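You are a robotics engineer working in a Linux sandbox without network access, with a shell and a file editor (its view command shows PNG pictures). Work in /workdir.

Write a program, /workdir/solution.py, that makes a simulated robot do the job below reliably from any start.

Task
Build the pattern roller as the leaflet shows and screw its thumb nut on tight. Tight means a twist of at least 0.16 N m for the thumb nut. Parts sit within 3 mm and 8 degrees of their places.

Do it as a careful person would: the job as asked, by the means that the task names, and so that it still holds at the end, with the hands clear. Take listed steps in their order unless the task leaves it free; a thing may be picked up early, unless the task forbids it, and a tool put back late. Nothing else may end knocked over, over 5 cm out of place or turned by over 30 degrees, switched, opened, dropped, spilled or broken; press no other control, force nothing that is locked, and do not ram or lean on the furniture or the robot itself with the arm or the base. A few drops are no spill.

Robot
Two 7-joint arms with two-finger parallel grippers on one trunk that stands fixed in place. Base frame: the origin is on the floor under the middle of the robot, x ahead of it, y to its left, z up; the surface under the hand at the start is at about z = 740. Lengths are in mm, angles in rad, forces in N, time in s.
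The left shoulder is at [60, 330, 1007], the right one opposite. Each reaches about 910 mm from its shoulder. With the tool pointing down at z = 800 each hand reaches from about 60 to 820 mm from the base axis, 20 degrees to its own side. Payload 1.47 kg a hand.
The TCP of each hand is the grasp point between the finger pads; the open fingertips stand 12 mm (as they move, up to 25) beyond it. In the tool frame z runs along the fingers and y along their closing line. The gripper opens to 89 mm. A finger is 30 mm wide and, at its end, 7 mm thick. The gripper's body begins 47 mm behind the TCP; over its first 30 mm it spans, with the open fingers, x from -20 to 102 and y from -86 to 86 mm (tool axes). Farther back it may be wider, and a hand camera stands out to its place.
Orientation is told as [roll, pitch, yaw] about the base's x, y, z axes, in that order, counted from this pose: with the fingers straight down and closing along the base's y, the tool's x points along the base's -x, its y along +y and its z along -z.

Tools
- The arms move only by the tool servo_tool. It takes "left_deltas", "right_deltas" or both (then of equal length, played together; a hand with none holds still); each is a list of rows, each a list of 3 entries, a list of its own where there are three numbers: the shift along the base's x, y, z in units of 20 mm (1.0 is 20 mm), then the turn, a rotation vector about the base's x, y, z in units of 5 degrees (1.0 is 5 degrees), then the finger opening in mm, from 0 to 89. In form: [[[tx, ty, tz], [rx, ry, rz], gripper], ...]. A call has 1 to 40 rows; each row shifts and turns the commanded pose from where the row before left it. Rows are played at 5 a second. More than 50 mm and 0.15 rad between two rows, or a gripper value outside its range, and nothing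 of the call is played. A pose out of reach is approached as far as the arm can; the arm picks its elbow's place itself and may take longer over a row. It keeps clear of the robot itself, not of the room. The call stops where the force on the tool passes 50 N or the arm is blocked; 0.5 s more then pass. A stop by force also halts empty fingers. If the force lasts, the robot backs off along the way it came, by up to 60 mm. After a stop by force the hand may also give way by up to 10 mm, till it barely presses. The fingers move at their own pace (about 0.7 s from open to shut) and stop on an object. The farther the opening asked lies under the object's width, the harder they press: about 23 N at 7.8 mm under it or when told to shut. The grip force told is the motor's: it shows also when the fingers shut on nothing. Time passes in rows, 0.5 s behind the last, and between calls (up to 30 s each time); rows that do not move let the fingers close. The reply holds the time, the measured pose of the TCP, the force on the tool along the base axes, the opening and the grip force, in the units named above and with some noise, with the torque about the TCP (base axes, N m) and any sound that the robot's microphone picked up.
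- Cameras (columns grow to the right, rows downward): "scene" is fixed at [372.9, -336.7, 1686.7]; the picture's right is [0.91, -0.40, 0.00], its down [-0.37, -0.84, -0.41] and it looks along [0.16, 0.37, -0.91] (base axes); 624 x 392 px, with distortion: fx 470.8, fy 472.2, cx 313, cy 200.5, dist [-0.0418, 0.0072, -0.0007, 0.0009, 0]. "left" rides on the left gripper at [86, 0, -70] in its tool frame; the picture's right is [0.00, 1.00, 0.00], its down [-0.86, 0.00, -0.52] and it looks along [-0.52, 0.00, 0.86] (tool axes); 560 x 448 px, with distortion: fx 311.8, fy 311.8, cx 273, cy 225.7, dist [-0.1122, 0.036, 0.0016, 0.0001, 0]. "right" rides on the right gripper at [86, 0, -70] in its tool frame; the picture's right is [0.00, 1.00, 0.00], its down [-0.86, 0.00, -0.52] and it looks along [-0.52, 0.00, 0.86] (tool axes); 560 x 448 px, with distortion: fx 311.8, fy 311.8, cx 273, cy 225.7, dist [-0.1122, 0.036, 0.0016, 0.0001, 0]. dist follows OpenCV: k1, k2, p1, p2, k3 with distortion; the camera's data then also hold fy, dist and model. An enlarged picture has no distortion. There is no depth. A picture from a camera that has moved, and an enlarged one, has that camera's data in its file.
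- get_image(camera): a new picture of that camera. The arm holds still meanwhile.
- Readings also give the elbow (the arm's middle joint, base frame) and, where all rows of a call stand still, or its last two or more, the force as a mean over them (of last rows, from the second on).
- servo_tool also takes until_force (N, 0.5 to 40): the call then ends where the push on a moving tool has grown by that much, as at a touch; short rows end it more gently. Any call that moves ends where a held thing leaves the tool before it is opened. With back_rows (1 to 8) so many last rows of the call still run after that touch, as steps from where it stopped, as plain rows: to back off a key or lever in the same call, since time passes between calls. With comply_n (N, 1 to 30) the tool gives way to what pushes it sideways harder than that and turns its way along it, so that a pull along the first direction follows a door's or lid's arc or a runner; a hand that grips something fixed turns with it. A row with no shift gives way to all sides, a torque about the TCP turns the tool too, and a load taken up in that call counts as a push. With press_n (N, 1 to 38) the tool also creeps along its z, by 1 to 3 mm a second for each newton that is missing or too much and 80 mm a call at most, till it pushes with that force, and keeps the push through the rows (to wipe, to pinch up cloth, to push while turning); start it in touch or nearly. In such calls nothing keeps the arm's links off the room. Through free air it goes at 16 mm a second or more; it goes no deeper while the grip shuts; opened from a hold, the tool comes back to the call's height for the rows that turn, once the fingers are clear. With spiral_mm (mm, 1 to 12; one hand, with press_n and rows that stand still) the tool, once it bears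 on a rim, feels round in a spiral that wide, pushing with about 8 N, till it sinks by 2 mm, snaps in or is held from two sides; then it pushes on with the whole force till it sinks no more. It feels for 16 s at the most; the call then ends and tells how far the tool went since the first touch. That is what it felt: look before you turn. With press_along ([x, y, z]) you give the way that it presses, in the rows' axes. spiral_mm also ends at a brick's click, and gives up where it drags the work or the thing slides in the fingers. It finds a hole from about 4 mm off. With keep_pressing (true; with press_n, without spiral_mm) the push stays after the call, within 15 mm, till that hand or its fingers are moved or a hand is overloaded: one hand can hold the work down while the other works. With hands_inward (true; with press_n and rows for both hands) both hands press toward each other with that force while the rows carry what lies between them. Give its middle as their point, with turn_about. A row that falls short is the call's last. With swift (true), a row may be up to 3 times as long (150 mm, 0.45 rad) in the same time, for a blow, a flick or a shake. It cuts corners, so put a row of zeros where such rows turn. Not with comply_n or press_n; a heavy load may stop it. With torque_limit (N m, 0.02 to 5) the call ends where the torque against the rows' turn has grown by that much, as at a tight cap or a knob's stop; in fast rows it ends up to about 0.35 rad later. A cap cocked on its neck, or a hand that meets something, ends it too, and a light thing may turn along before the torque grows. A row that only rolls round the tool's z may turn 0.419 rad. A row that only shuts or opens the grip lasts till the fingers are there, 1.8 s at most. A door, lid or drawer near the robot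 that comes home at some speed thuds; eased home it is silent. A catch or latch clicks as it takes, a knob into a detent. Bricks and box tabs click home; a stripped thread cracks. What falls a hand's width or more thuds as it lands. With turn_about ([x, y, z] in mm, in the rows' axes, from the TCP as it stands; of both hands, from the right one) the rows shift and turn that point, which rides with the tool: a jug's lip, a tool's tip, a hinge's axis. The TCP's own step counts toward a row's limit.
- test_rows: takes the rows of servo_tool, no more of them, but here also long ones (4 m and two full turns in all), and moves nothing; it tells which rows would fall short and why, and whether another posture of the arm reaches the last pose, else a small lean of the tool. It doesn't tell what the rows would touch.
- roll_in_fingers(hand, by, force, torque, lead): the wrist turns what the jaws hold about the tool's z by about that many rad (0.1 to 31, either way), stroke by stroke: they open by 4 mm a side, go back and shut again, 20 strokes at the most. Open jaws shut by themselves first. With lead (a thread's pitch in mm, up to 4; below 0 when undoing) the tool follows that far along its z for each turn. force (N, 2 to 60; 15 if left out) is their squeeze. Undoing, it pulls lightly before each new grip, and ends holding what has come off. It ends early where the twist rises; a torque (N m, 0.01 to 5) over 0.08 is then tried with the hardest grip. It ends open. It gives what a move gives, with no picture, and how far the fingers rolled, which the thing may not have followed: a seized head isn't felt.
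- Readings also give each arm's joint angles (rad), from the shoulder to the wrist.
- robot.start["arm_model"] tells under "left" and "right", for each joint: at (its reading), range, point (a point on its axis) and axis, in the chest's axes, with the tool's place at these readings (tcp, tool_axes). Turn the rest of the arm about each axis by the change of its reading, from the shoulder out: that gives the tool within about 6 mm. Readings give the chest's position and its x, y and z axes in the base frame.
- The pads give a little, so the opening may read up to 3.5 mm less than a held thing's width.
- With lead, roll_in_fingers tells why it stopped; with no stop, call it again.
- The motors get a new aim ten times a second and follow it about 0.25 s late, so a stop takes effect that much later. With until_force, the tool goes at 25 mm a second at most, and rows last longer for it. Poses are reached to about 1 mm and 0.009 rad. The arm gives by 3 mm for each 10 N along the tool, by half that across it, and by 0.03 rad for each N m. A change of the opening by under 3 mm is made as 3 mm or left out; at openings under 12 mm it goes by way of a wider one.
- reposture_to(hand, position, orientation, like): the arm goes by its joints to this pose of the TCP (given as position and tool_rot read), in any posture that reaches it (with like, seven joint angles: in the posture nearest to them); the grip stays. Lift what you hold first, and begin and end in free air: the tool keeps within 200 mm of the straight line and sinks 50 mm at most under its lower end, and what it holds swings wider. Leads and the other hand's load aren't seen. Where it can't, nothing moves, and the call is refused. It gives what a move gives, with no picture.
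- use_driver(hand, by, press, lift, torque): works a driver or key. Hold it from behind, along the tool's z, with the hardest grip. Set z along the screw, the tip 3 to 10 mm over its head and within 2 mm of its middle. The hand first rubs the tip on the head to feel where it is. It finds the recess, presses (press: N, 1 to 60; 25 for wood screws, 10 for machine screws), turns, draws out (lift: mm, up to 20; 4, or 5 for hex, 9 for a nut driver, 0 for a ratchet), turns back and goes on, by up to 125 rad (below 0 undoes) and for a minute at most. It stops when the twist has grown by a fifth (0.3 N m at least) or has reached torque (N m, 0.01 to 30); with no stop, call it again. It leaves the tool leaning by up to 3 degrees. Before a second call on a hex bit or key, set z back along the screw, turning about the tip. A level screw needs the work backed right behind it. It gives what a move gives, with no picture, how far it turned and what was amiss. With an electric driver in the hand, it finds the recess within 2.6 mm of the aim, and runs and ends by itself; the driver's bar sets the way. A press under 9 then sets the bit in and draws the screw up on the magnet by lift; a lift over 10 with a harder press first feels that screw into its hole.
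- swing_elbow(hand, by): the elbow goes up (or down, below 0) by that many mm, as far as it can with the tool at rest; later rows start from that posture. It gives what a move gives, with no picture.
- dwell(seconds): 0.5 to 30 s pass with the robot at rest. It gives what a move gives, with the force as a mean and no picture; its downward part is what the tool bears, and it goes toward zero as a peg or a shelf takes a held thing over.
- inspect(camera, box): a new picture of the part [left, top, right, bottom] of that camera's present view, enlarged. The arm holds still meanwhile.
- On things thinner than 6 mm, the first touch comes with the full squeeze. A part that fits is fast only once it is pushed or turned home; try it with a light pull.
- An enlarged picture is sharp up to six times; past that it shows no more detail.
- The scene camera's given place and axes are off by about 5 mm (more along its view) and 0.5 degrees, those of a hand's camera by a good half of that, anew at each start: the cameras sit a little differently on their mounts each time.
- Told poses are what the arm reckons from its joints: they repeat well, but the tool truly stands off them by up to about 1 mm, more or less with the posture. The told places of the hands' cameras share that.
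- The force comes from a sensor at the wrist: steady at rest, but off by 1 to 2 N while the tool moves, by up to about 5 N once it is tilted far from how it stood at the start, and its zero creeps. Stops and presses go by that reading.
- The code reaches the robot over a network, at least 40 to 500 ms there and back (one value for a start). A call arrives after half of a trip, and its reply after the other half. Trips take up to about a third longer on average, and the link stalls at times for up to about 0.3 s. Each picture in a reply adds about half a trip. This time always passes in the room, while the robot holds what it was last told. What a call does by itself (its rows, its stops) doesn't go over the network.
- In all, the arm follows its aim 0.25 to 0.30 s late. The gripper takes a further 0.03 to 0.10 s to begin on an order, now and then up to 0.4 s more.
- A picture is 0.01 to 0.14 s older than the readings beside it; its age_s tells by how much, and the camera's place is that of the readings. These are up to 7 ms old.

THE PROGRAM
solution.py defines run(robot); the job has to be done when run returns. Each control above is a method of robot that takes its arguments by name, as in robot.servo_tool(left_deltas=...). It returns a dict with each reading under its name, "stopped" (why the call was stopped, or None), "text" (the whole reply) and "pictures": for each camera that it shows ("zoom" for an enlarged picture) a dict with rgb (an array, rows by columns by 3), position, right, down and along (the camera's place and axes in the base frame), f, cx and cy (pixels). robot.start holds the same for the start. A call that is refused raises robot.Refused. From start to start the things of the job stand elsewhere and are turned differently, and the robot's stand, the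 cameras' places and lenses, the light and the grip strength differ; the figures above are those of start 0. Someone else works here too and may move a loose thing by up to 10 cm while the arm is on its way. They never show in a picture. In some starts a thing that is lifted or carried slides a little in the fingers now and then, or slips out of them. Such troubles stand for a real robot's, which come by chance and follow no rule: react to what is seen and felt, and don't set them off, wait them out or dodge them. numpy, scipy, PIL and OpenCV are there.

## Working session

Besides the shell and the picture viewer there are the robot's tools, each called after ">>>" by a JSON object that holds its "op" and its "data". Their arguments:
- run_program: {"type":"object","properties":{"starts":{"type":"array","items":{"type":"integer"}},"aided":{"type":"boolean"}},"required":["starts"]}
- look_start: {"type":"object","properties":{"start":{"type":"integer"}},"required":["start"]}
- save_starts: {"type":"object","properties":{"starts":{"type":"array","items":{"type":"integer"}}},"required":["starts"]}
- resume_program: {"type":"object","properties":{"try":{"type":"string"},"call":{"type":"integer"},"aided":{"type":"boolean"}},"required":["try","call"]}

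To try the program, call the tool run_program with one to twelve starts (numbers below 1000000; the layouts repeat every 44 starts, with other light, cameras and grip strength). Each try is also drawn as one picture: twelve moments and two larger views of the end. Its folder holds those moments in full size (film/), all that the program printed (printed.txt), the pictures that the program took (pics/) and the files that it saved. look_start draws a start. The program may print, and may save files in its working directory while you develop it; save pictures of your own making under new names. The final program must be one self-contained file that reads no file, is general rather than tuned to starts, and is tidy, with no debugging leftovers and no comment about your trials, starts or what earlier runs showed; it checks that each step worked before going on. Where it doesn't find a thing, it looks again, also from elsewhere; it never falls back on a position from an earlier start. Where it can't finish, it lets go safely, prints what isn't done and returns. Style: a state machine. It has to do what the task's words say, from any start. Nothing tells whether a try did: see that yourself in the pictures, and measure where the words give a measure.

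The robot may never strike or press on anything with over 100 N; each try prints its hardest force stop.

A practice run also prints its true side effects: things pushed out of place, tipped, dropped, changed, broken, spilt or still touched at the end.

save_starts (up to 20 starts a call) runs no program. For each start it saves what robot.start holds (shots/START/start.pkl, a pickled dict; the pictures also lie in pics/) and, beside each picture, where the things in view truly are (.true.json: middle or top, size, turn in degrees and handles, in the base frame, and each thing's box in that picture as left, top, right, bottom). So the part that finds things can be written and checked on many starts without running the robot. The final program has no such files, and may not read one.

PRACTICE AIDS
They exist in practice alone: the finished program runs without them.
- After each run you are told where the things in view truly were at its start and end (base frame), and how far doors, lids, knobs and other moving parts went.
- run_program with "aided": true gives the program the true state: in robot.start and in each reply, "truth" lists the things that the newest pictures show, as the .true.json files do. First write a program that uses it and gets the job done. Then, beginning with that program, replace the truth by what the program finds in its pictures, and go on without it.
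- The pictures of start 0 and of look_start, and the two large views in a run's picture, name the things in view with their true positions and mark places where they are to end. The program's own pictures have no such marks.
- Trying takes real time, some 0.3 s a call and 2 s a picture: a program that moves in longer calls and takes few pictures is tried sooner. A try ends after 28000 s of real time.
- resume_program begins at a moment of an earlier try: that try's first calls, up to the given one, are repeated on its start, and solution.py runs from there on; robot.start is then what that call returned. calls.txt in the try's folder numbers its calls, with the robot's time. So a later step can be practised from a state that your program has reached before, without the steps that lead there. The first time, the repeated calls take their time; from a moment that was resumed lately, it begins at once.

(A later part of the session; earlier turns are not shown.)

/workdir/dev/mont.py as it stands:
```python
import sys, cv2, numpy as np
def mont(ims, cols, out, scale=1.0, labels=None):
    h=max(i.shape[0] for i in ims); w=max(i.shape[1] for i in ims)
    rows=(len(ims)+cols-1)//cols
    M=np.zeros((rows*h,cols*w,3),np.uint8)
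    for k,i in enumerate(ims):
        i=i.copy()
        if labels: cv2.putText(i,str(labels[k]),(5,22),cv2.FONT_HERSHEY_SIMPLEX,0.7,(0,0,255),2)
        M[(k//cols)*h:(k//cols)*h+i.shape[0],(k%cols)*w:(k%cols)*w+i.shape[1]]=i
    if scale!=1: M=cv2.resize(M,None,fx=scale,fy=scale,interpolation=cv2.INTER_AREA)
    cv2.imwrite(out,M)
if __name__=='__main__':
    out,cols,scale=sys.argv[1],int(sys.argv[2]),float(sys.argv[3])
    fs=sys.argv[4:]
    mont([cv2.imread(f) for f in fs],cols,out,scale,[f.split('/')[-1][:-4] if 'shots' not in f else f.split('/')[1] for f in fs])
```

```bash
cd /workdir; f(){ awk -v a=$2 -v b=$3 '$1>=a && $1<=b' runs/012_start$1/log.txt | cut -c1-170; echo; }; f 1 167 185; f 1 252 258; f 2 182 190;  f 2 327 335; f 9 365 383; f 9 285 312; python dev/mont.py view/m1.png 4 0.8 runs/012_start9/o05[678]*.jpg runs/012_start1/o06[234]*.jpg runs/012_start5/o05[68]*.jpg runs/012_start2/o080*.jpg runs/012_start2/o09[468]*.jpg runs/012_start2/o1{48,50}*.jpg runs/012_start1/o042*.jpg runs/012_start2/o028*.jpg
```

```text
 168.4      l [586.3, -51.5, 897.6] [0.0, 0.171, 3.14] F [-0.3, 0.1, -0.3] Tz 0.00 gap 49.90 24.10 j7 0.48
 168.4 STATE thread blue ring cpu 104
 172.5      l [585.6, -50.9, 875.7] [-0.004, 0.169, 3.14] F [-0.1, -0.1, -0.6] Tz 0.01 gap 49.90 24.30 j7 0.47 stopped in row 17 (left hand): TOUCH
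 172.5 thread blue ring 795.00 P[584.88 -50.96 848.09]^[0.2  0.03]t0 [584.58 -52.27 749.  ]
 173.7      l [586.1, -51.5, 879.3] [-0.001, 0.171, 3.14] F [-0.2, 0.0, -0.4] Tz -0.01 gap 49.90 24.30 j7 0.47
 174.9      l [585.8, -51.2, 914.1] [-0.001, 0.171, 3.14] F [-0.2, 0.0, -0.1] Tz 0.01 gap 49.90 23.90 j7 0.49
 174.9 AGAIN it doesn't go on the axle 1
 174.9 STATE align blue ring cpu 104
 176.3      l [540.2, -52.8, 910.3] [-0.01, 0.171, 3.14] F [-0.1, 0.1, -0.6] Tz 0.01 gap 49.90 24.30 j7 0.56
 176.3 held 28 blue ring P[539.68 -52.7  882.91]^[ 0.11 -0.32]t0 d [ 0.14 -0.    0.22] 0.82 0.85
 176.3 tip 29 None P[584.78 -51.09 749.  ]^[-0.  0.]t0 d [0.2  1.19 0.  ] 0.78 0.54
 179.6      l [585.5, -51.5, 897.3] [-0.005, 0.175, -3.142] F [-0.3, -0.2, -0.3] Tz 0.01 gap 49.90 24.00 j7 0.50
 179.6 STATE thread blue ring cpu 105

 254.4      l [585.3, -51.1, 894.7] [-0.012, -0.005, -3.14] F [-0.2, -0.1, -0.5] Tz 0.00 gap 49.30 26.50 j7 0.46
 254.4 STATE thread black ring cpu 111

 182.9      l [536.9, 50.1, 895.4] [0.002, -0.001, 3.136] F [0.0, 0.0, -0.2] Tz 0.00 gap 50.00 22.30 j7 0.36
 182.9 STATE thread black ring cpu 25
 186.8      l [537.0, 49.9, 873.8] [0.002, -0.001, 3.136] F [-0.2, 0.0, -0.2] Tz 0.00 gap 50.00 23.10 j7 0.34 stopped in row 16 (left hand): TOUCH
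 186.8 thread black ring 798.00 P[535.94  49.77 848.89]^[-0.18  0.08]t0 [535.21  50.2  749.  ]
 188.0      l [536.9, 50.0, 876.6] [0.002, -0.001, 3.136] F [-0.2, 0.0, -0.2] Tz 0.00 gap 50.00 23.10 j7 0.35
 189.1      l [537.2, 50.6, 911.3] [0.002, 0.0, 3.136] F [-0.2, -0.1, -0.1] Tz 0.00 gap 50.00 22.40 j7 0.37
 189.1 AGAIN it doesn't go on the axle 1
 189.1 STATE align black ring cpu 26

 329.1      l [536.5, 50.2, 894.8] [0.002, 0.005, 3.142] F [0.0, 0.3, -0.3] Tz 0.00 gap 50.00 23.20 j7 0.42
 329.1 STATE thread pink ring cpu 37
 333.1      l [536.7, 50.1, 874.0] [0.002, 0.005, 3.142] F [-0.1, 0.2, -0.3] Tz 0.00 gap 50.00 23.20 j7 0.41 stopped in row 16 (left hand): TOUCH
 333.1 thread pink ring 829.00 P[536.12  49.95 849.49]^[-0.32  0.13]t0 [535.79  50.35 749.  ]
 334.2      l [536.9, 50.0, 876.1] [0.002, 0.005, 3.142] F [-0.1, 0.0, -0.4] Tz 0.00 gap 50.00 22.90 j7 0.41

 367.2      l [585.1, 50.5, 896.4] [-0.012, 0.012, 3.138] F [0.2, -0.5, -0.4] Tz 0.00 gap 25.60 23.50 j7 0.27
 367.2 STATE thread thumb nut cpu 42
 368.3      l [584.5, 49.1, 895.9] [-0.012, 0.012, 3.138] F [0.4, -0.4, -0.5] Tz 0.01 gap 25.60 23.10 j7 0.27
 370.6      l [584.5, 49.1, 889.2] [-0.014, 0.01, 3.138] F [0.4, -0.4, -0.5] Tz 0.00 gap 25.60 23.90 j7 0.27 stopped in row 8 (left hand): TOUCH
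 370.6 thread thumb nut 860.00 P[585.04  49.15 863.53]^[-0.04 -0.18]t0 [585.05  49.43 749.  ]
 371.6      l [584.6, 49.3, 892.6] [-0.012, 0.012, 3.138] F [0.2, -0.5, -0.8] Tz 0.00 gap 25.60 23.60 j7 0.27
 372.8      l [585.9, 48.7, 892.2] [-0.012, 0.012, 3.138] F [-0.2, -0.4, -0.4] Tz 0.00 gap 25.60 23.90 j7 0.27
 373.9      l [585.4, 49.5, 892.1] [-0.012, 0.012, 3.138] F [-0.1, -0.3, -0.3] Tz 0.00 gap 25.60 23.40 j7 0.27
 375.4      l [585.3, 49.6, 889.5] [-0.014, 0.01, 3.138] F [0.3, -0.2, -0.2] Tz 0.01 gap 25.60 23.30 j7 0.27 stopped in row 4 (left hand): TOUCH
 375.4 thread thumb nut 860.00 P[585.84  49.65 863.83]^[-0.04 -0.18]t0 [585.05  49.43 749.  ]
 376.6      l [585.4, 49.6, 892.1] [-0.012, 0.012, 3.138] F [0.3, -0.2, 0.0] Tz 0.01 gap 25.60 23.50 j7 0.27
 377.7      l [583.2, 50.0, 892.0] [-0.012, 0.012, 3.138] F [0.2, -0.4, -0.2] Tz 0.00 gap 25.60 23.50 j7 0.27
 379.9      l [583.9, 49.8, 885.9] [-0.01, 0.012, 3.138] F [0.4, 0.0, 0.7] Tz 0.00 gap 25.60 23.70 j7 0.27 stopped in row 6 (left hand): TOUCH
 379.9 thread thumb nut 860.00 P[584.5   49.75 860.23]^[-0.15  0.05]t0 [585.05  49.43 749.  ]
 379.9 STATE release thumb nut cpu 42
 381.6      l [583.6, 49.3, 885.9] [-0.019, 0.009, 3.137] F [0.1, -0.3, 0.4] Tz 0.00 gap 88.60 0.00 j7 0.27
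 381.6 STATE check thumb nut cpu 42
 382.9      l [609.9, 49.8, 908.1] [0.005, 0.0, 3.136] F [0.7, -0.2, 0.1] Tz 0.00 gap 88.60 0.00 j7 0.24
 382.9 seat 72 thumb nut P[584.99  50.7  861.42]^[0.12 0.06]t0 d [-0.06  1.28  7.42] 0.80 0.48 [52.18  0.49  0.98]
 382.9 AGAIN it doesn't get tight in its place 1
 382.9 STATE tighten thumb nut cpu 42

 285.5      l [609.6, 49.9, 907.0] [0.002, -0.004, -3.14] F [0.1, 0.0, 0.2] Tz 0.01 gap 88.90 0.20 j7 0.30
 285.5 seat 54 spacer P[584.86  49.49 818.82]^[ 0.29 -0.04]t0 d [ 0.31 -0.05 -1.18] 0.62 0.53 [27.93  0.43  0.67]
 285.5 STATE choose spacer cpu 33
 285.5 STATE look pink ring cpu 33
 287.9      l [717.2, 147.9, 913.6] [0.0, 0.382, -3.136] F [0.2, -0.2, 0.0] Tz 0.01 gap 88.90 0.10 j7 0.12
 287.9 locate 56 pink ring P[770.43 148.24 755.99]^[-0.25  0.03]t0 d [-0.2   0.46  6.99] 0.65 [336.34   0.51   0.87]
 287.9 STATE approach pink ring cpu 33
 287.9 test every row is in reach
 287.9 grasp left [768.44 148.25 780.85] heading 0.00 lean 6.25 skew 6.00 open 65 cost 1.06 stretch 0.97
 292.8      l [763.7, 147.9, 825.9] [0.002, 0.115, 3.14] F [0.1, 0.1, 0.0] Tz 0.00 gap 64.80 0.10 j7 0.11
 292.8 confirm 57 pink ring P[774.44 147.68 755.99]^[-0.25  0.03]t0 d [ 4.01 -0.56 -0.  ] 0.33 0.70
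 292.8 STATE grip pink ring cpu 35
 294.7      l [770.5, 147.5, 799.9] [0.005, 0.108, 3.14] F [0.1, 0.0, 0.0] Tz 0.01 gap 64.80 0.00 j7 0.12
 297.2      l [773.1, 147.7, 781.7] [0.003, 0.11, 3.14] F [0.0, -0.2, 0.1] Tz 0.00 gap 64.80 0.00 j7 0.12
 298.7      l [773.1, 147.9, 782.1] [-0.001, 0.108, 3.138] F [0.5, 0.6, 0.7] Tz 0.00 gap 50.00 23.10 j7 0.12
 298.7 STATE lift pink ring cpu 35
 300.2      l [772.7, 147.8, 806.8] [0.0, 0.108, 3.14] F [-0.1, -0.3, -0.4] Tz 0.01 gap 50.00 22.70 j7 0.13
 301.9      l [760.0, 147.5, 921.2] [0.0, 0.108, 3.14] F [0.0, -0.5, -0.3] Tz 0.01 gap 50.00 22.50 j7 0.15
 301.9 STATE align pink ring cpu 35
 304.2      l [538.5, 49.6, 908.9] [0.0, 0.103, 3.14] F [-0.1, -0.4, -0.3] Tz 0.01 gap 50.00 22.80 j7 0.45
 304.2 held 58 pink ring P[536.78  49.35 876.65]^[-0.22  0.28]t0 d [-2.93 -0.01 -6.13] 0.77 0.73
 304.2 tip 59 None P[585.11  49.92 749.  ]^[-0. -0.]t0 d [0.56 0.38 0.  ] 0.76 0.56
 307.2      l [587.1, 50.4, 902.6] [-0.002, 0.101, 3.14] F [0.3, -0.3, -0.3] Tz 0.01 gap 50.00 22.50 j7 0.35
 307.2 STATE thread pink ring cpu 36
```

View /workdir/view/m1.png

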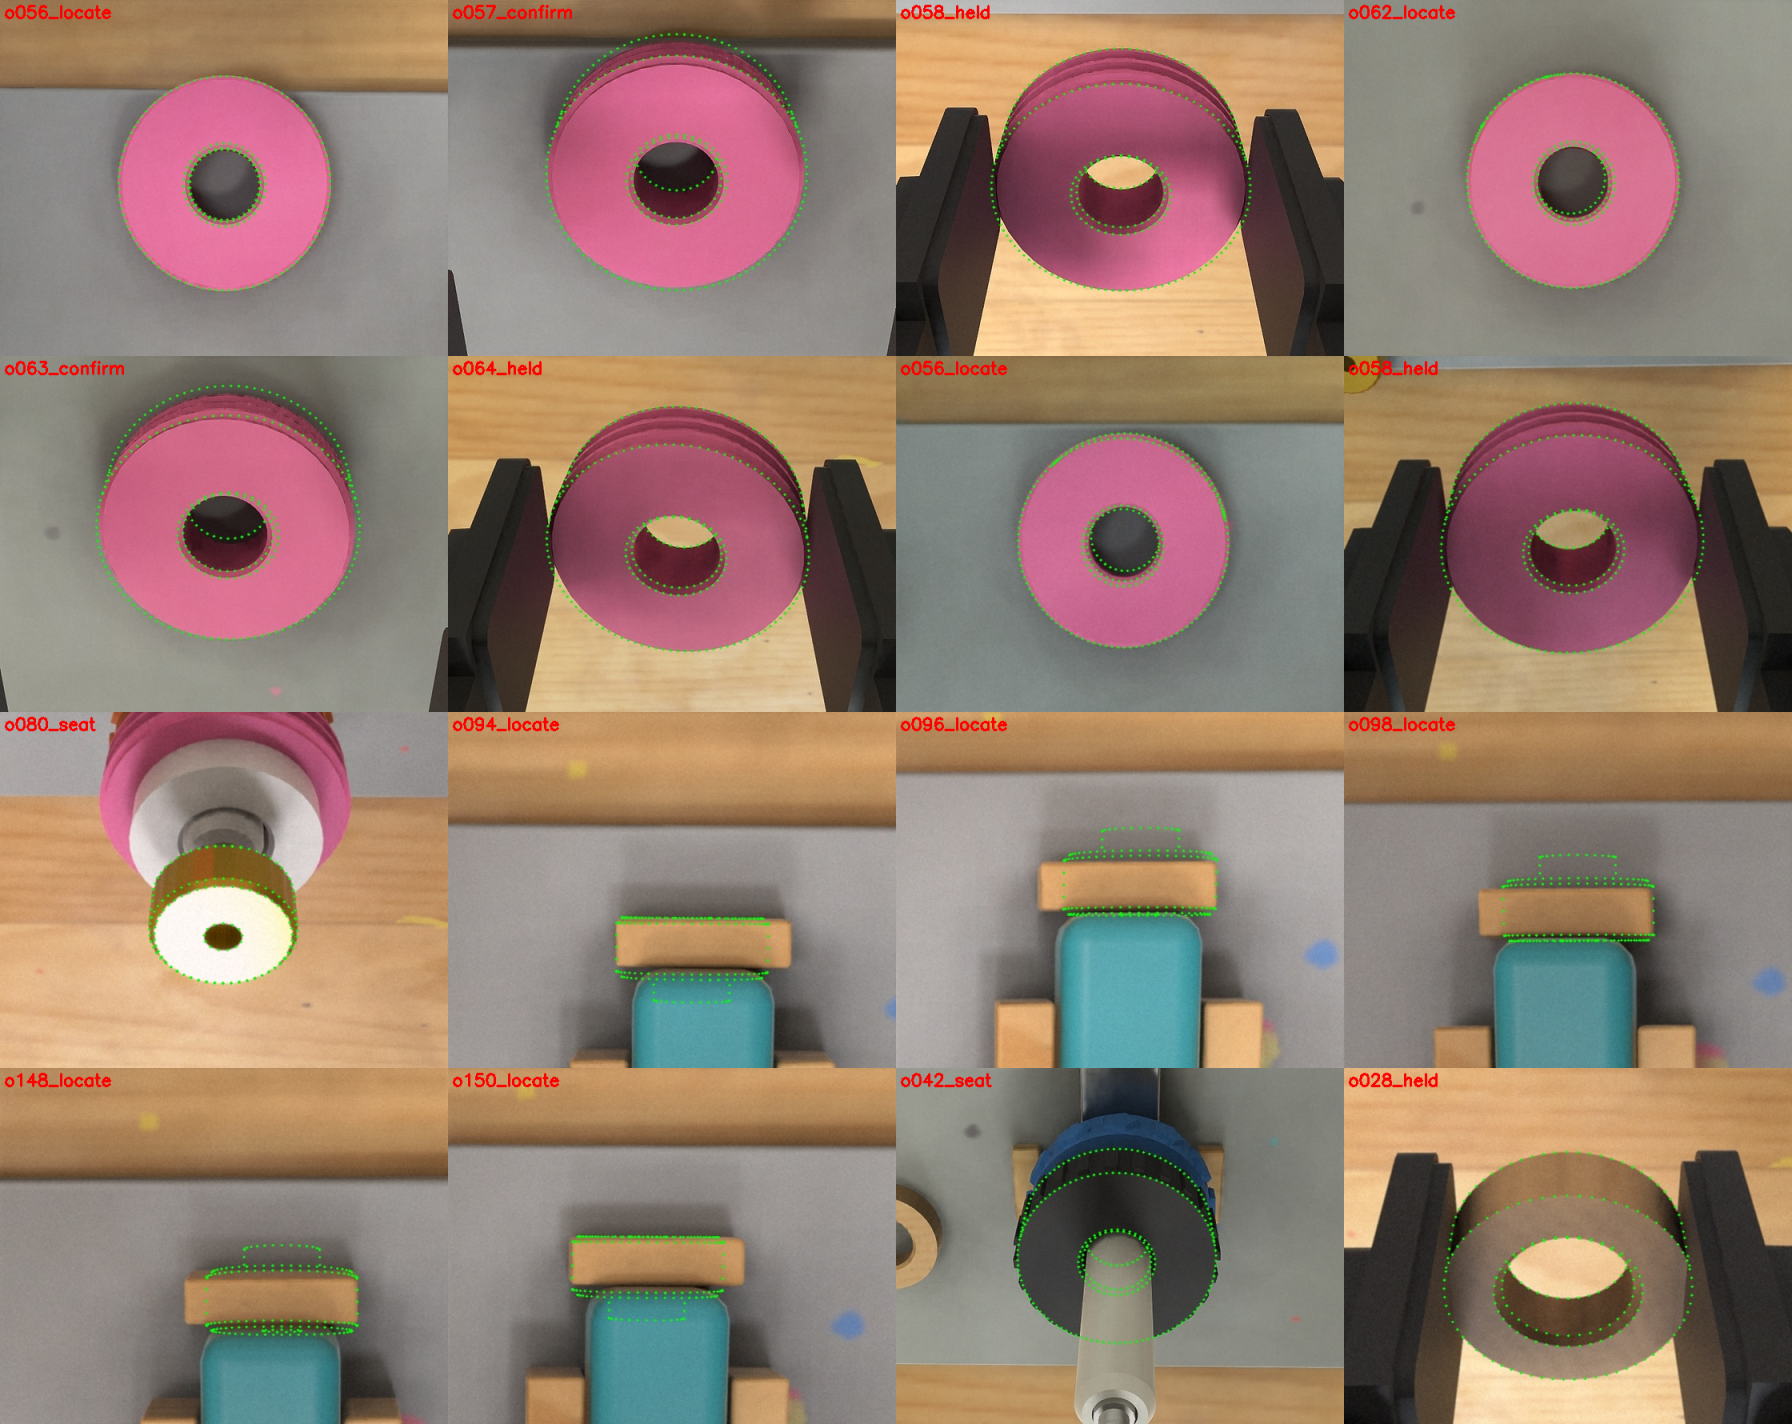

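```bash
cd /workdir; ls; wc -l src/*.py; cat dev/build.py; cat src/a_geometry.py src/b_parts.py
```

```text
dev
pics
runs
shots
solution.py
src
start0
view
  144 src/a_geometry.py
   57 src/b_parts.py
  168 src/c_vision.py
  381 src/d_bench.py
  253 src/e_gripper.py
  182 src/f_plan.py
  335 src/g_job.py
 1520 total
import sys,glob,re
src=''.join(open(f).read().rstrip('\n')+'\n\n\n' for f in sorted(glob.glob('/workdir/src/[a-y]_*.py')))
src=re.sub(r'\n{4,}','\n\n\n',src).rstrip('\n')+'\n'
if sys.argv[1]=='final':
    src=re.sub(r'^ *note\(.*\n','',src,flags=re.M); assert 'note(' not in src
else:
    src+=f"DEV_SKIP_TIGHTEN={sys.argv[1]=='short'}\n"+open('/workdir/dev/notes.py').read()
compile(src,'solution.py','exec'); open('/workdir/solution.py','w').write(src); print(len(src.split('\n')),'lines')
"""Builds the pattern roller of the leaflet and screws its thumb nut tight.

All parts are bodies of revolution, so each is described by its profile and found by matching
that profile's outline to the edges in the pictures of the hand cameras. A state machine takes
the parts in the leaflet's order: look, grasp, measure in the hand, thread on the axle, check.
Lengths are in mm, angles in degrees, forces in N, all in the base frame unless noted.
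"""
from collections import Counter
from dataclasses import dataclass
from functools import cached_property
from itertools import product

import cv2
import numpy as np
from scipy.spatial.transform import Rotation

# ---------------------------------------------------------------------------------- geometry

X, Y, UP = np.eye(3)


def unit(vectors):
    return vectors / np.maximum(np.linalg.norm(vectors, axis=-1, keepdims=True), 1e-9)


def across(axis):
    """Two unit vectors at right angles to the axis and to each other."""
    first = unit(np.cross(Y if abs(axis[1]) < 0.9 else X, axis))
    return first, np.cross(axis, first)


def turn(axis, degrees):
    return Rotation.from_rotvec(np.radians(degrees) * np.asarray(axis, float)).as_matrix()


def shortest_turn(source, target):
    normal = np.cross(source, target)
    return turn(unit(normal), angle(source, target))


def angle(first, second):
    return float(np.degrees(np.arccos(np.clip(first @ second, -1, 1))))


def flat(vector):
    return np.asarray(vector, float) * [1, 1, 0]


def grid(reach, pitch, first=X, second=Y):
    """Offsets that cover a square in the plane of two directions."""
    steps = np.arange(-round(reach / pitch), round(reach / pitch) + 1) * pitch
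    return (steps[:, None, None] * first + steps[None, :, None] * second).reshape(-1, 3)


@dataclass
class Pose:
    """Place of a body of revolution: the middle of its foot and the direction of its axis."""
    base: np.ndarray
    axis: np.ndarray

    def at(self, height):
        return self.base + height * self.axis

    @property
    def tilt(self):
        return angle(self.axis, UP)


class Shape:
    """A body of revolution, given by the closed (radius, height) profile of its material."""
    CELL = 0.1

    def __init__(self, profile, plain=()):
        """Corners listed in `plain` show no edge in a picture."""
        self.profile = np.array(profile, float)
        self.radius, self.height = self.profile.max(0)
        self.corners = [corner for index, corner in enumerate(self.profile)
                        if corner[0] > 0 and index not in plain]
        self.sides = list(zip(self.profile, np.roll(self.profile, -1, 0)))
        cells = np.round(self.profile / self.CELL).astype(np.int32) + [0, 1]
        solid = np.zeros(cells.max(0)[::-1] + 3, np.uint8)
        cv2.fillPoly(solid, [cells.astype(np.int32)], 1)
        self.solid = cv2.erode(solid, np.ones((3, 3), np.uint8))

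    @staticmethod
    def _circle(radius, height, step):
        phase = np.linspace(0, 2 * np.pi, max(10, int(2 * np.pi * radius / step)), endpoint=False)
        cos, sin = np.cos(phase), np.sin(phase)
        return (np.stack([radius * cos, radius * sin, np.full_like(cos, height)], 1),
                np.stack([-sin, cos, np.zeros_like(cos)], 1))

    def _visible(self, points, eye):
        """Follows the lines of sight through the material; all in the body's own axes."""
        distances = np.geomspace(0.4, self.height + 2 * self.radius, 24)[:, None]
        path = points[:, None] + unit(eye - points)[:, None] * distances
        row = np.clip(path[..., 2] / self.CELL + 1.5, 0, len(self.solid) - 1)
        column = np.minimum(np.hypot(path[..., 0], path[..., 1]) / self.CELL + 0.5,
                            self.solid.shape[1] - 1)
        return ~self.solid[row.astype(int), column.astype(int)].any(1)

    @staticmethod
    def _facing(pose, eye):
        """The body's axes with x turned toward the eye, and the eye in these axes."""
        toward = eye - pose.base
        out = unit(toward - (toward @ pose.axis) * pose.axis + 1e-6)
        axes = np.array([out, np.cross(pose.axis, out), pose.axis])
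        return axes, axes @ toward

    def outline(self, pose, eye, step):
        """Points and directions of the edges and silhouettes that show from the eye."""
        axes, eye = self._facing(pose, eye)
        pieces = [self._circle(radius, height, step) for radius, height in self.corners]
        for (r0, h0), (r1, h1) in self.sides:
            if h1 - h0 < 2.5 or r0 == 0:
                continue
            cos = (r0 - (r1 - r0) * (h0 - eye[2]) / (h1 - h0)) / max(eye[0], 1e-6)
            if abs(cos) < 1:
                share = np.linspace(0, 1, int((h1 - h0) / step / 2) + 3)[1:-1, None]
                for sin in np.sqrt(1 - cos ** 2) * np.array([1, -1]):
                    foot, top = np.array([[r0 * cos, r0 * sin, h0], [r1 * cos, r1 * sin, h1]])
                    pieces.append((foot + share * (top - foot), unit(top - foot) + 0 * share))
        points, directions = map(np.concatenate, zip(*pieces))
        shown = self._visible(points, eye)
        return pose.base + points[shown] @ axes, directions[shown] @ axes

    def surface(self, pose, step, eye=None):
        """Points spread over the surface; with an eye, those that show from there."""
        axes, own_eye = self._facing(pose, pose.base + X + Y if eye is None else eye)
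        rings = []
        for start, end in self.sides:
            count = max(1, round(np.linalg.norm(end - start) / step))
            shares = (np.arange(count) + (0 if eye is None else 0.5)) / count
            rings += [self._circle(*(start + share * (end - start)), step)[0] for share in shares]
        points = np.concatenate(rings)
        if eye is not None:
            points = points[self._visible(points, own_eye)]
        return pose.base + points @ axes

    def lowest(self, axis):
        """The lowest point, from the middle of the foot, with the axis in that direction."""
        downhill = unit(axis[2] * axis - UP)
        points = self.profile[:, :1] * downhill + self.profile[:, 1:] * axis
        return points[points[:, 2].argmin()]

# ------------------------------------------------------------------------------------- parts

BORE, CHAMFER = 8.6, 1.0


def ring(radius, height):
    mouth = BORE + CHAMFER
    return Shape([(mouth, 0), (radius, 0), (radius, height), (mouth, height),
                  (BORE, height - CHAMFER), (BORE, CHAMFER)], plain=(0,))


@dataclass(frozen=True)
class Kind:
    name: str
    shape: Shape
    width: float          # diameter where the fingers hold it
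    held: tuple           # the heights between which it has that diameter
    hue: tuple = (0, 360)
    saturation: tuple = (0, 1)
    brightness: tuple = (0, 1)
    reversible: bool = True
    sure_score: float = 0.73
    least_found: float = 0.4
    squeeze: float = 0.0  # the share by which the grip narrows it
    play: float = 3.0     # how far off the axle's middle it still goes on
    probes: int = 1       # places to try around the tip before measuring again

    def suits(self, colour):
        hue, saturation, brightness = colour
        return ((hue - self.hue[0]) % 360 <= self.hue[1] - self.hue[0]
                and self.saturation[0] <= saturation <= self.saturation[1]
                and self.brightness[0] <= brightness <= self.brightness[1])


PATTERN_RING = ring(24.85, 14)


def pattern_ring(colour, **looks):
    return Kind(f"{colour} ring", PATTERN_RING, 51, (0, 14), sure_score=0.58, least_found=0.22,
                squeeze=0.03, **looks)


CORE = Kind("core", Shape([(4.45, 0), (17, 0), (17, 6), (8, 6), (8, 96.8), (6.45, 100),
                           (4.45, 100)], plain=(3, 4)),
            16, (6, 97), saturation=(0, 0.35), brightness=(0.2, 1), reversible=False,
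            sure_score=0.58, least_found=0.35, play=0.45, probes=13)
BLUE = pattern_ring("blue", hue=(180, 245), saturation=(0.36, 1))
BLACK = pattern_ring("black", saturation=(0, 0.35), brightness=(0, 0.45))
ORANGE = pattern_ring("orange", hue=(8, 60), saturation=(0.4, 1), brightness=(0.3, 1))
PINK = pattern_ring("pink", hue=(290, 365), saturation=(0.15, 1), brightness=(0.3, 1))
SPACER = Kind("spacer", ring(16, 9), 32, (0, 9), (10, 62), (0.12, 0.8), (0.2, 1))
COLLAR = Kind("end collar", ring(19, 9), 38, (0, 9), saturation=(0, 0.25), brightness=(0.45, 1))
NUT = Kind("thumb nut", Shape([(3.33, 0), (6.5, 0), (6.5, 4), (12, 4), (12.93, 4.9), (12.93, 13.1),
                               (12.03, 14), (3.33, 14)]),
           26, (4, 14), (15, 85), (0.1, 1), reversible=False, play=1.0, probes=3)
ORDER = (CORE, BLUE, SPACER, BLACK, SPACER, ORANGE, SPACER, PINK, COLLAR, NUT)
```

```bash
cd /workdir; cat src/c_vision.py
```

```text
# ------------------------------------------------------------------------------------ vision

class View:
    """A picture with its camera."""

    def __init__(self, picture, eye_shift=0.0):
        self.rgb = np.asarray(picture["rgb"], np.float32)
        self.smooth = cv2.GaussianBlur(self.rgb, (0, 0), 0.8)
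        self.eye = np.asarray(picture["position"], float) + eye_shift
        self.axes = np.array([picture["right"], picture["down"], picture["along"]], float)
        self.focal = np.array([picture["f"], picture.get("fy", picture["f"])])
        self.centre = np.array([picture["cx"], picture["cy"]])
        self.lens = picture.get("dist", np.zeros(5))
        self.clear = np.ones(self.rgb.shape[:2], np.uint8)
        self._fields = {}

    def project(self, points):
        seen = (points - self.eye) @ self.axes.T
        depth = np.maximum(seen[..., 2], 1.0)
        x, y = seen[..., 0] / depth, seen[..., 1] / depth
        k1, k2, p1, p2, k3 = self.lens
        r2 = x * x + y * y
        radial = 1 + r2 * (k1 + r2 * (k2 + r2 * k3))
        bent = np.stack([x * radial + 2 * p1 * x * y + p2 * (r2 + 2 * x * x),
                         y * radial + 2 * p2 * x * y + p1 * (r2 + 2 * y * y)], -1)
        return bent * self.focal + self.centre

    def edge_geometry(self, points, directions):
        """Pixels of edge points, their change per mm of shift, and the edges' normals."""
        probes = self.project(points[:, None] + np.vstack([np.zeros(3), 0.1 * np.eye(3)]))
        pixels, slopes = probes[:, 0], (probes[:, 1:] - probes[:, :1]) / 0.1
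        along = unit(np.einsum("ni,nij->nj", directions, slopes))
        return pixels, slopes, along[:, ::-1] * [1, -1]

    def scale(self, point):
        """Pixels per mm at a point."""
        return self.focal[0] / max((point - self.eye) @ self.axes[2], 1.0)

    def cover(self, corners):
        """Marks what lies behind a convex body as hidden."""
        hull = cv2.convexHull(np.clip(self.project(corners), -3000, 3000).astype(np.int32))
        cv2.fillConvexPoly(self.clear, hull, 0)

    def frames(self, point):
        pixel = self.project(point)
        return bool(np.all(pixel > 0) and np.all(pixel < self.clear.shape[::-1]))

    def shows(self, points):
        return sample(self.clear, self.project(points)[None], cv2.INTER_NEAREST)[0] > 0

    def colour(self, points):
        """Median hue (degrees), saturation and brightness (0 to 1) of the points."""
        points = points[self.shows(points)]
        if not len(points):
            return np.zeros(3)
        rgb = np.median(sample(self.smooth, self.project(points)[None])[0], 0)
        return cv2.cvtColor(np.float32([[rgb / 255]]), cv2.COLOR_RGB2HSV)[0, 0]

    @cached_property
    def clutter(self):
        """High where edges of several directions meet, as on a small thing."""
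        field = self.edge_field(1)
        return (cv2.GaussianBlur(np.linalg.norm(field, axis=2), (0, 0), 7)
                - np.linalg.norm(cv2.GaussianBlur(field, (0, 0), 7), axis=2))

    def edge_field(self, blur):
        """Cosine and sine of twice the direction of the edge at each pixel, 0 where none is."""
        if blur not in self._fields:
            soft = cv2.GaussianBlur(self.rgb, (0, 0), 0.8 * blur)
            dx = cv2.Sobel(soft, cv2.CV_32F, 1, 0, scale=blur / 8)
            dy = cv2.Sobel(soft, cv2.CV_32F, 0, 1, scale=blur / 8)
            xx, yy, xy = (dx * dx).sum(2), (dy * dy).sum(2), (dx * dy).sum(2)
            field = np.dstack([xx - yy, 2 * xy]) * (self.clear / (xx + yy + 36))[..., None]
            self._fields[blur] = field
        return self._fields[blur]


def sample(image, pixels, method=cv2.INTER_LINEAR):
    return cv2.remap(image, np.ascontiguousarray(pixels, np.float32), None, method)


def even_weights(directions, slopes, normals):
    """Weights that let all edge directions count alike, so that one straight edge earns little."""
    lengths = np.linalg.norm(np.einsum("ni,nij->nj", directions, slopes), axis=1)
    weights = lengths / (np.square(normals @ normals.T) @ lengths + 1e-9)
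    return weights / weights.sum()


def edge_scores(view, points, directions, shifts, pitch):
    """How well the points lie on edges (up to 1) for each of the shifts, `pitch` mm apart."""
    pixels, slopes, normals = view.edge_geometry(points, directions)
    field = view.edge_field(max(1, round(0.5 * pitch * view.scale(points.mean(0)))))
    places = np.float32(shifts) @ np.float32(slopes) + np.float32(pixels)[:, None]
    nx, ny = normals.T
    wanted = np.stack([nx * nx - ny * ny, 2 * nx * ny], 1)
    wanted *= even_weights(directions, slopes, normals)[:, None]
    return (sample(field, places) @ np.float32(wanted[:, :, None])).sum(0)[:, 0]


def narrowed(view, points, pose, share):
    """The points of a body that is squeezed by that share from the picture's left and right."""
    return points - share * np.outer((points - pose.base) @ view.axes[0], view.axes[0])


def scan(view, shape, pose, shifts, pitch, squeeze=0.0):
    points, directions = shape.outline(pose, view.eye, 1.5 * pitch + 1)
    return edge_scores(view, narrowed(view, points, pose, squeeze), directions, shifts, pitch)


def match_edges(view, points, directions, window):
    """Looks across each edge point for the picture's edge, up to `window` mm away.

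    Gives the distances to it (mm), their change with a shift of the points, and weights.
    """
    pixels, slopes, normals = view.edge_geometry(points, directions)
    scale = view.scale(points.mean(0))
    reach = int(max(2, window * scale))
    steps = np.arange(-reach - 2, reach + 3.0)
    lines = pixels[:, None] + normals[:, None] * steps[:, None]
    sideways = (normals[:, ::-1] * [1, -1])[:, None]
    colours = sum(sample(view.smooth, lines + k * sideways) for k in (-1.5, 0, 1.5)) / 3
    contrast = np.linalg.norm(colours[:, 2:] - colours[:, :-2], axis=2) / 2
    before, here, after = contrast[:, :-2], contrast[:, 1:-1], contrast[:, 2:]
    strength = ((here >= before) & (here > after)) * here ** 2 / (here ** 2 + 9)
    best = np.arange(len(points)), (strength * np.exp(-(steps[2:-2] / reach) ** 2)).argmax(1)
    bend = np.minimum(before[best] - 2 * here[best] + after[best], -1e-6)
    offsets = steps[2:-2][best[1]] + np.clip(0.5 * (before[best] - after[best]) / bend, -1, 1)
    inside = sample(view.clear, lines[:, [0, -1]], cv2.INTER_NEAREST).all(1)
    gains = np.einsum("nij,nj->ni", slopes, normals)
    return offsets / scale, gains / scale, strength[best] * inside


def robust_step(gains, errors, weights, window, sigmas, pull):
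    """Least squares that discounts outliers, with a prior of widths `sigmas` around `pull`."""
    prior = np.diag(1 / np.square(sigmas))
    step = np.zeros(len(sigmas))
    for _ in range(4):
        misfit = (errors - gains @ step) / (0.35 * window)
        trust = weights / (1 + misfit ** 2) ** 2 * 30 / len(errors) / (0.15 * window) ** 2
        step = np.linalg.solve(gains.T @ (gains * trust[:, None]) + prior,
                               gains.T @ (trust * errors) + prior @ pull)
    return step


def fit(view, shape, start, spread, lean, squeeze=0.0):
    """Refines a pose on the edges; gives it with the share of the outline that was found.

    `spread` (mm along x, y, z) and `lean` (degrees) tell how far it may be from the start,
    `squeeze` by about what share the body is narrowed.
    """
    half = shape.height / 2
    middle, axis, share = start.at(half), start.axis, squeeze
    finest = max(0.35, 1.5 / view.scale(middle))
    sigmas = np.r_[spread, np.radians([lean, lean]), squeeze / 2 + 1e-6, 0.006]
    for window in np.maximum(finest, (2.5, 2, 1.5, 1.2, 1, 0.8, 0.6, 0.5, 0.4, 0.35)):
        pose = Pose(middle - half * axis, axis)
        points, directions = shape.outline(pose, view.eye, 1.0)
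        points = narrowed(view, points, pose, share)
        errors, gains, weights = match_edges(view, points, directions, window)
        arms, hinges = points - middle, np.array(across(axis))
        gains = np.c_[gains, np.cross(arms, gains) @ hinges.T,
                      -(gains @ view.axes[0]) * (arms @ view.axes[0]), (gains * arms).sum(1)]
        pull = np.r_[start.at(half) - middle, hinges @ np.cross(axis, start.axis), squeeze - share, 0]
        step = robust_step(gains, errors, weights, window, sigmas, pull)
        middle, axis = middle + step[:3], unit(axis + np.cross(step[3:5] @ hinges, axis))
        share += step[5]
    found = weights * np.exp(-((errors - gains @ step) / (0.6 * finest)) ** 2)
    return Pose(middle - half * axis, axis), float(found.mean())
```

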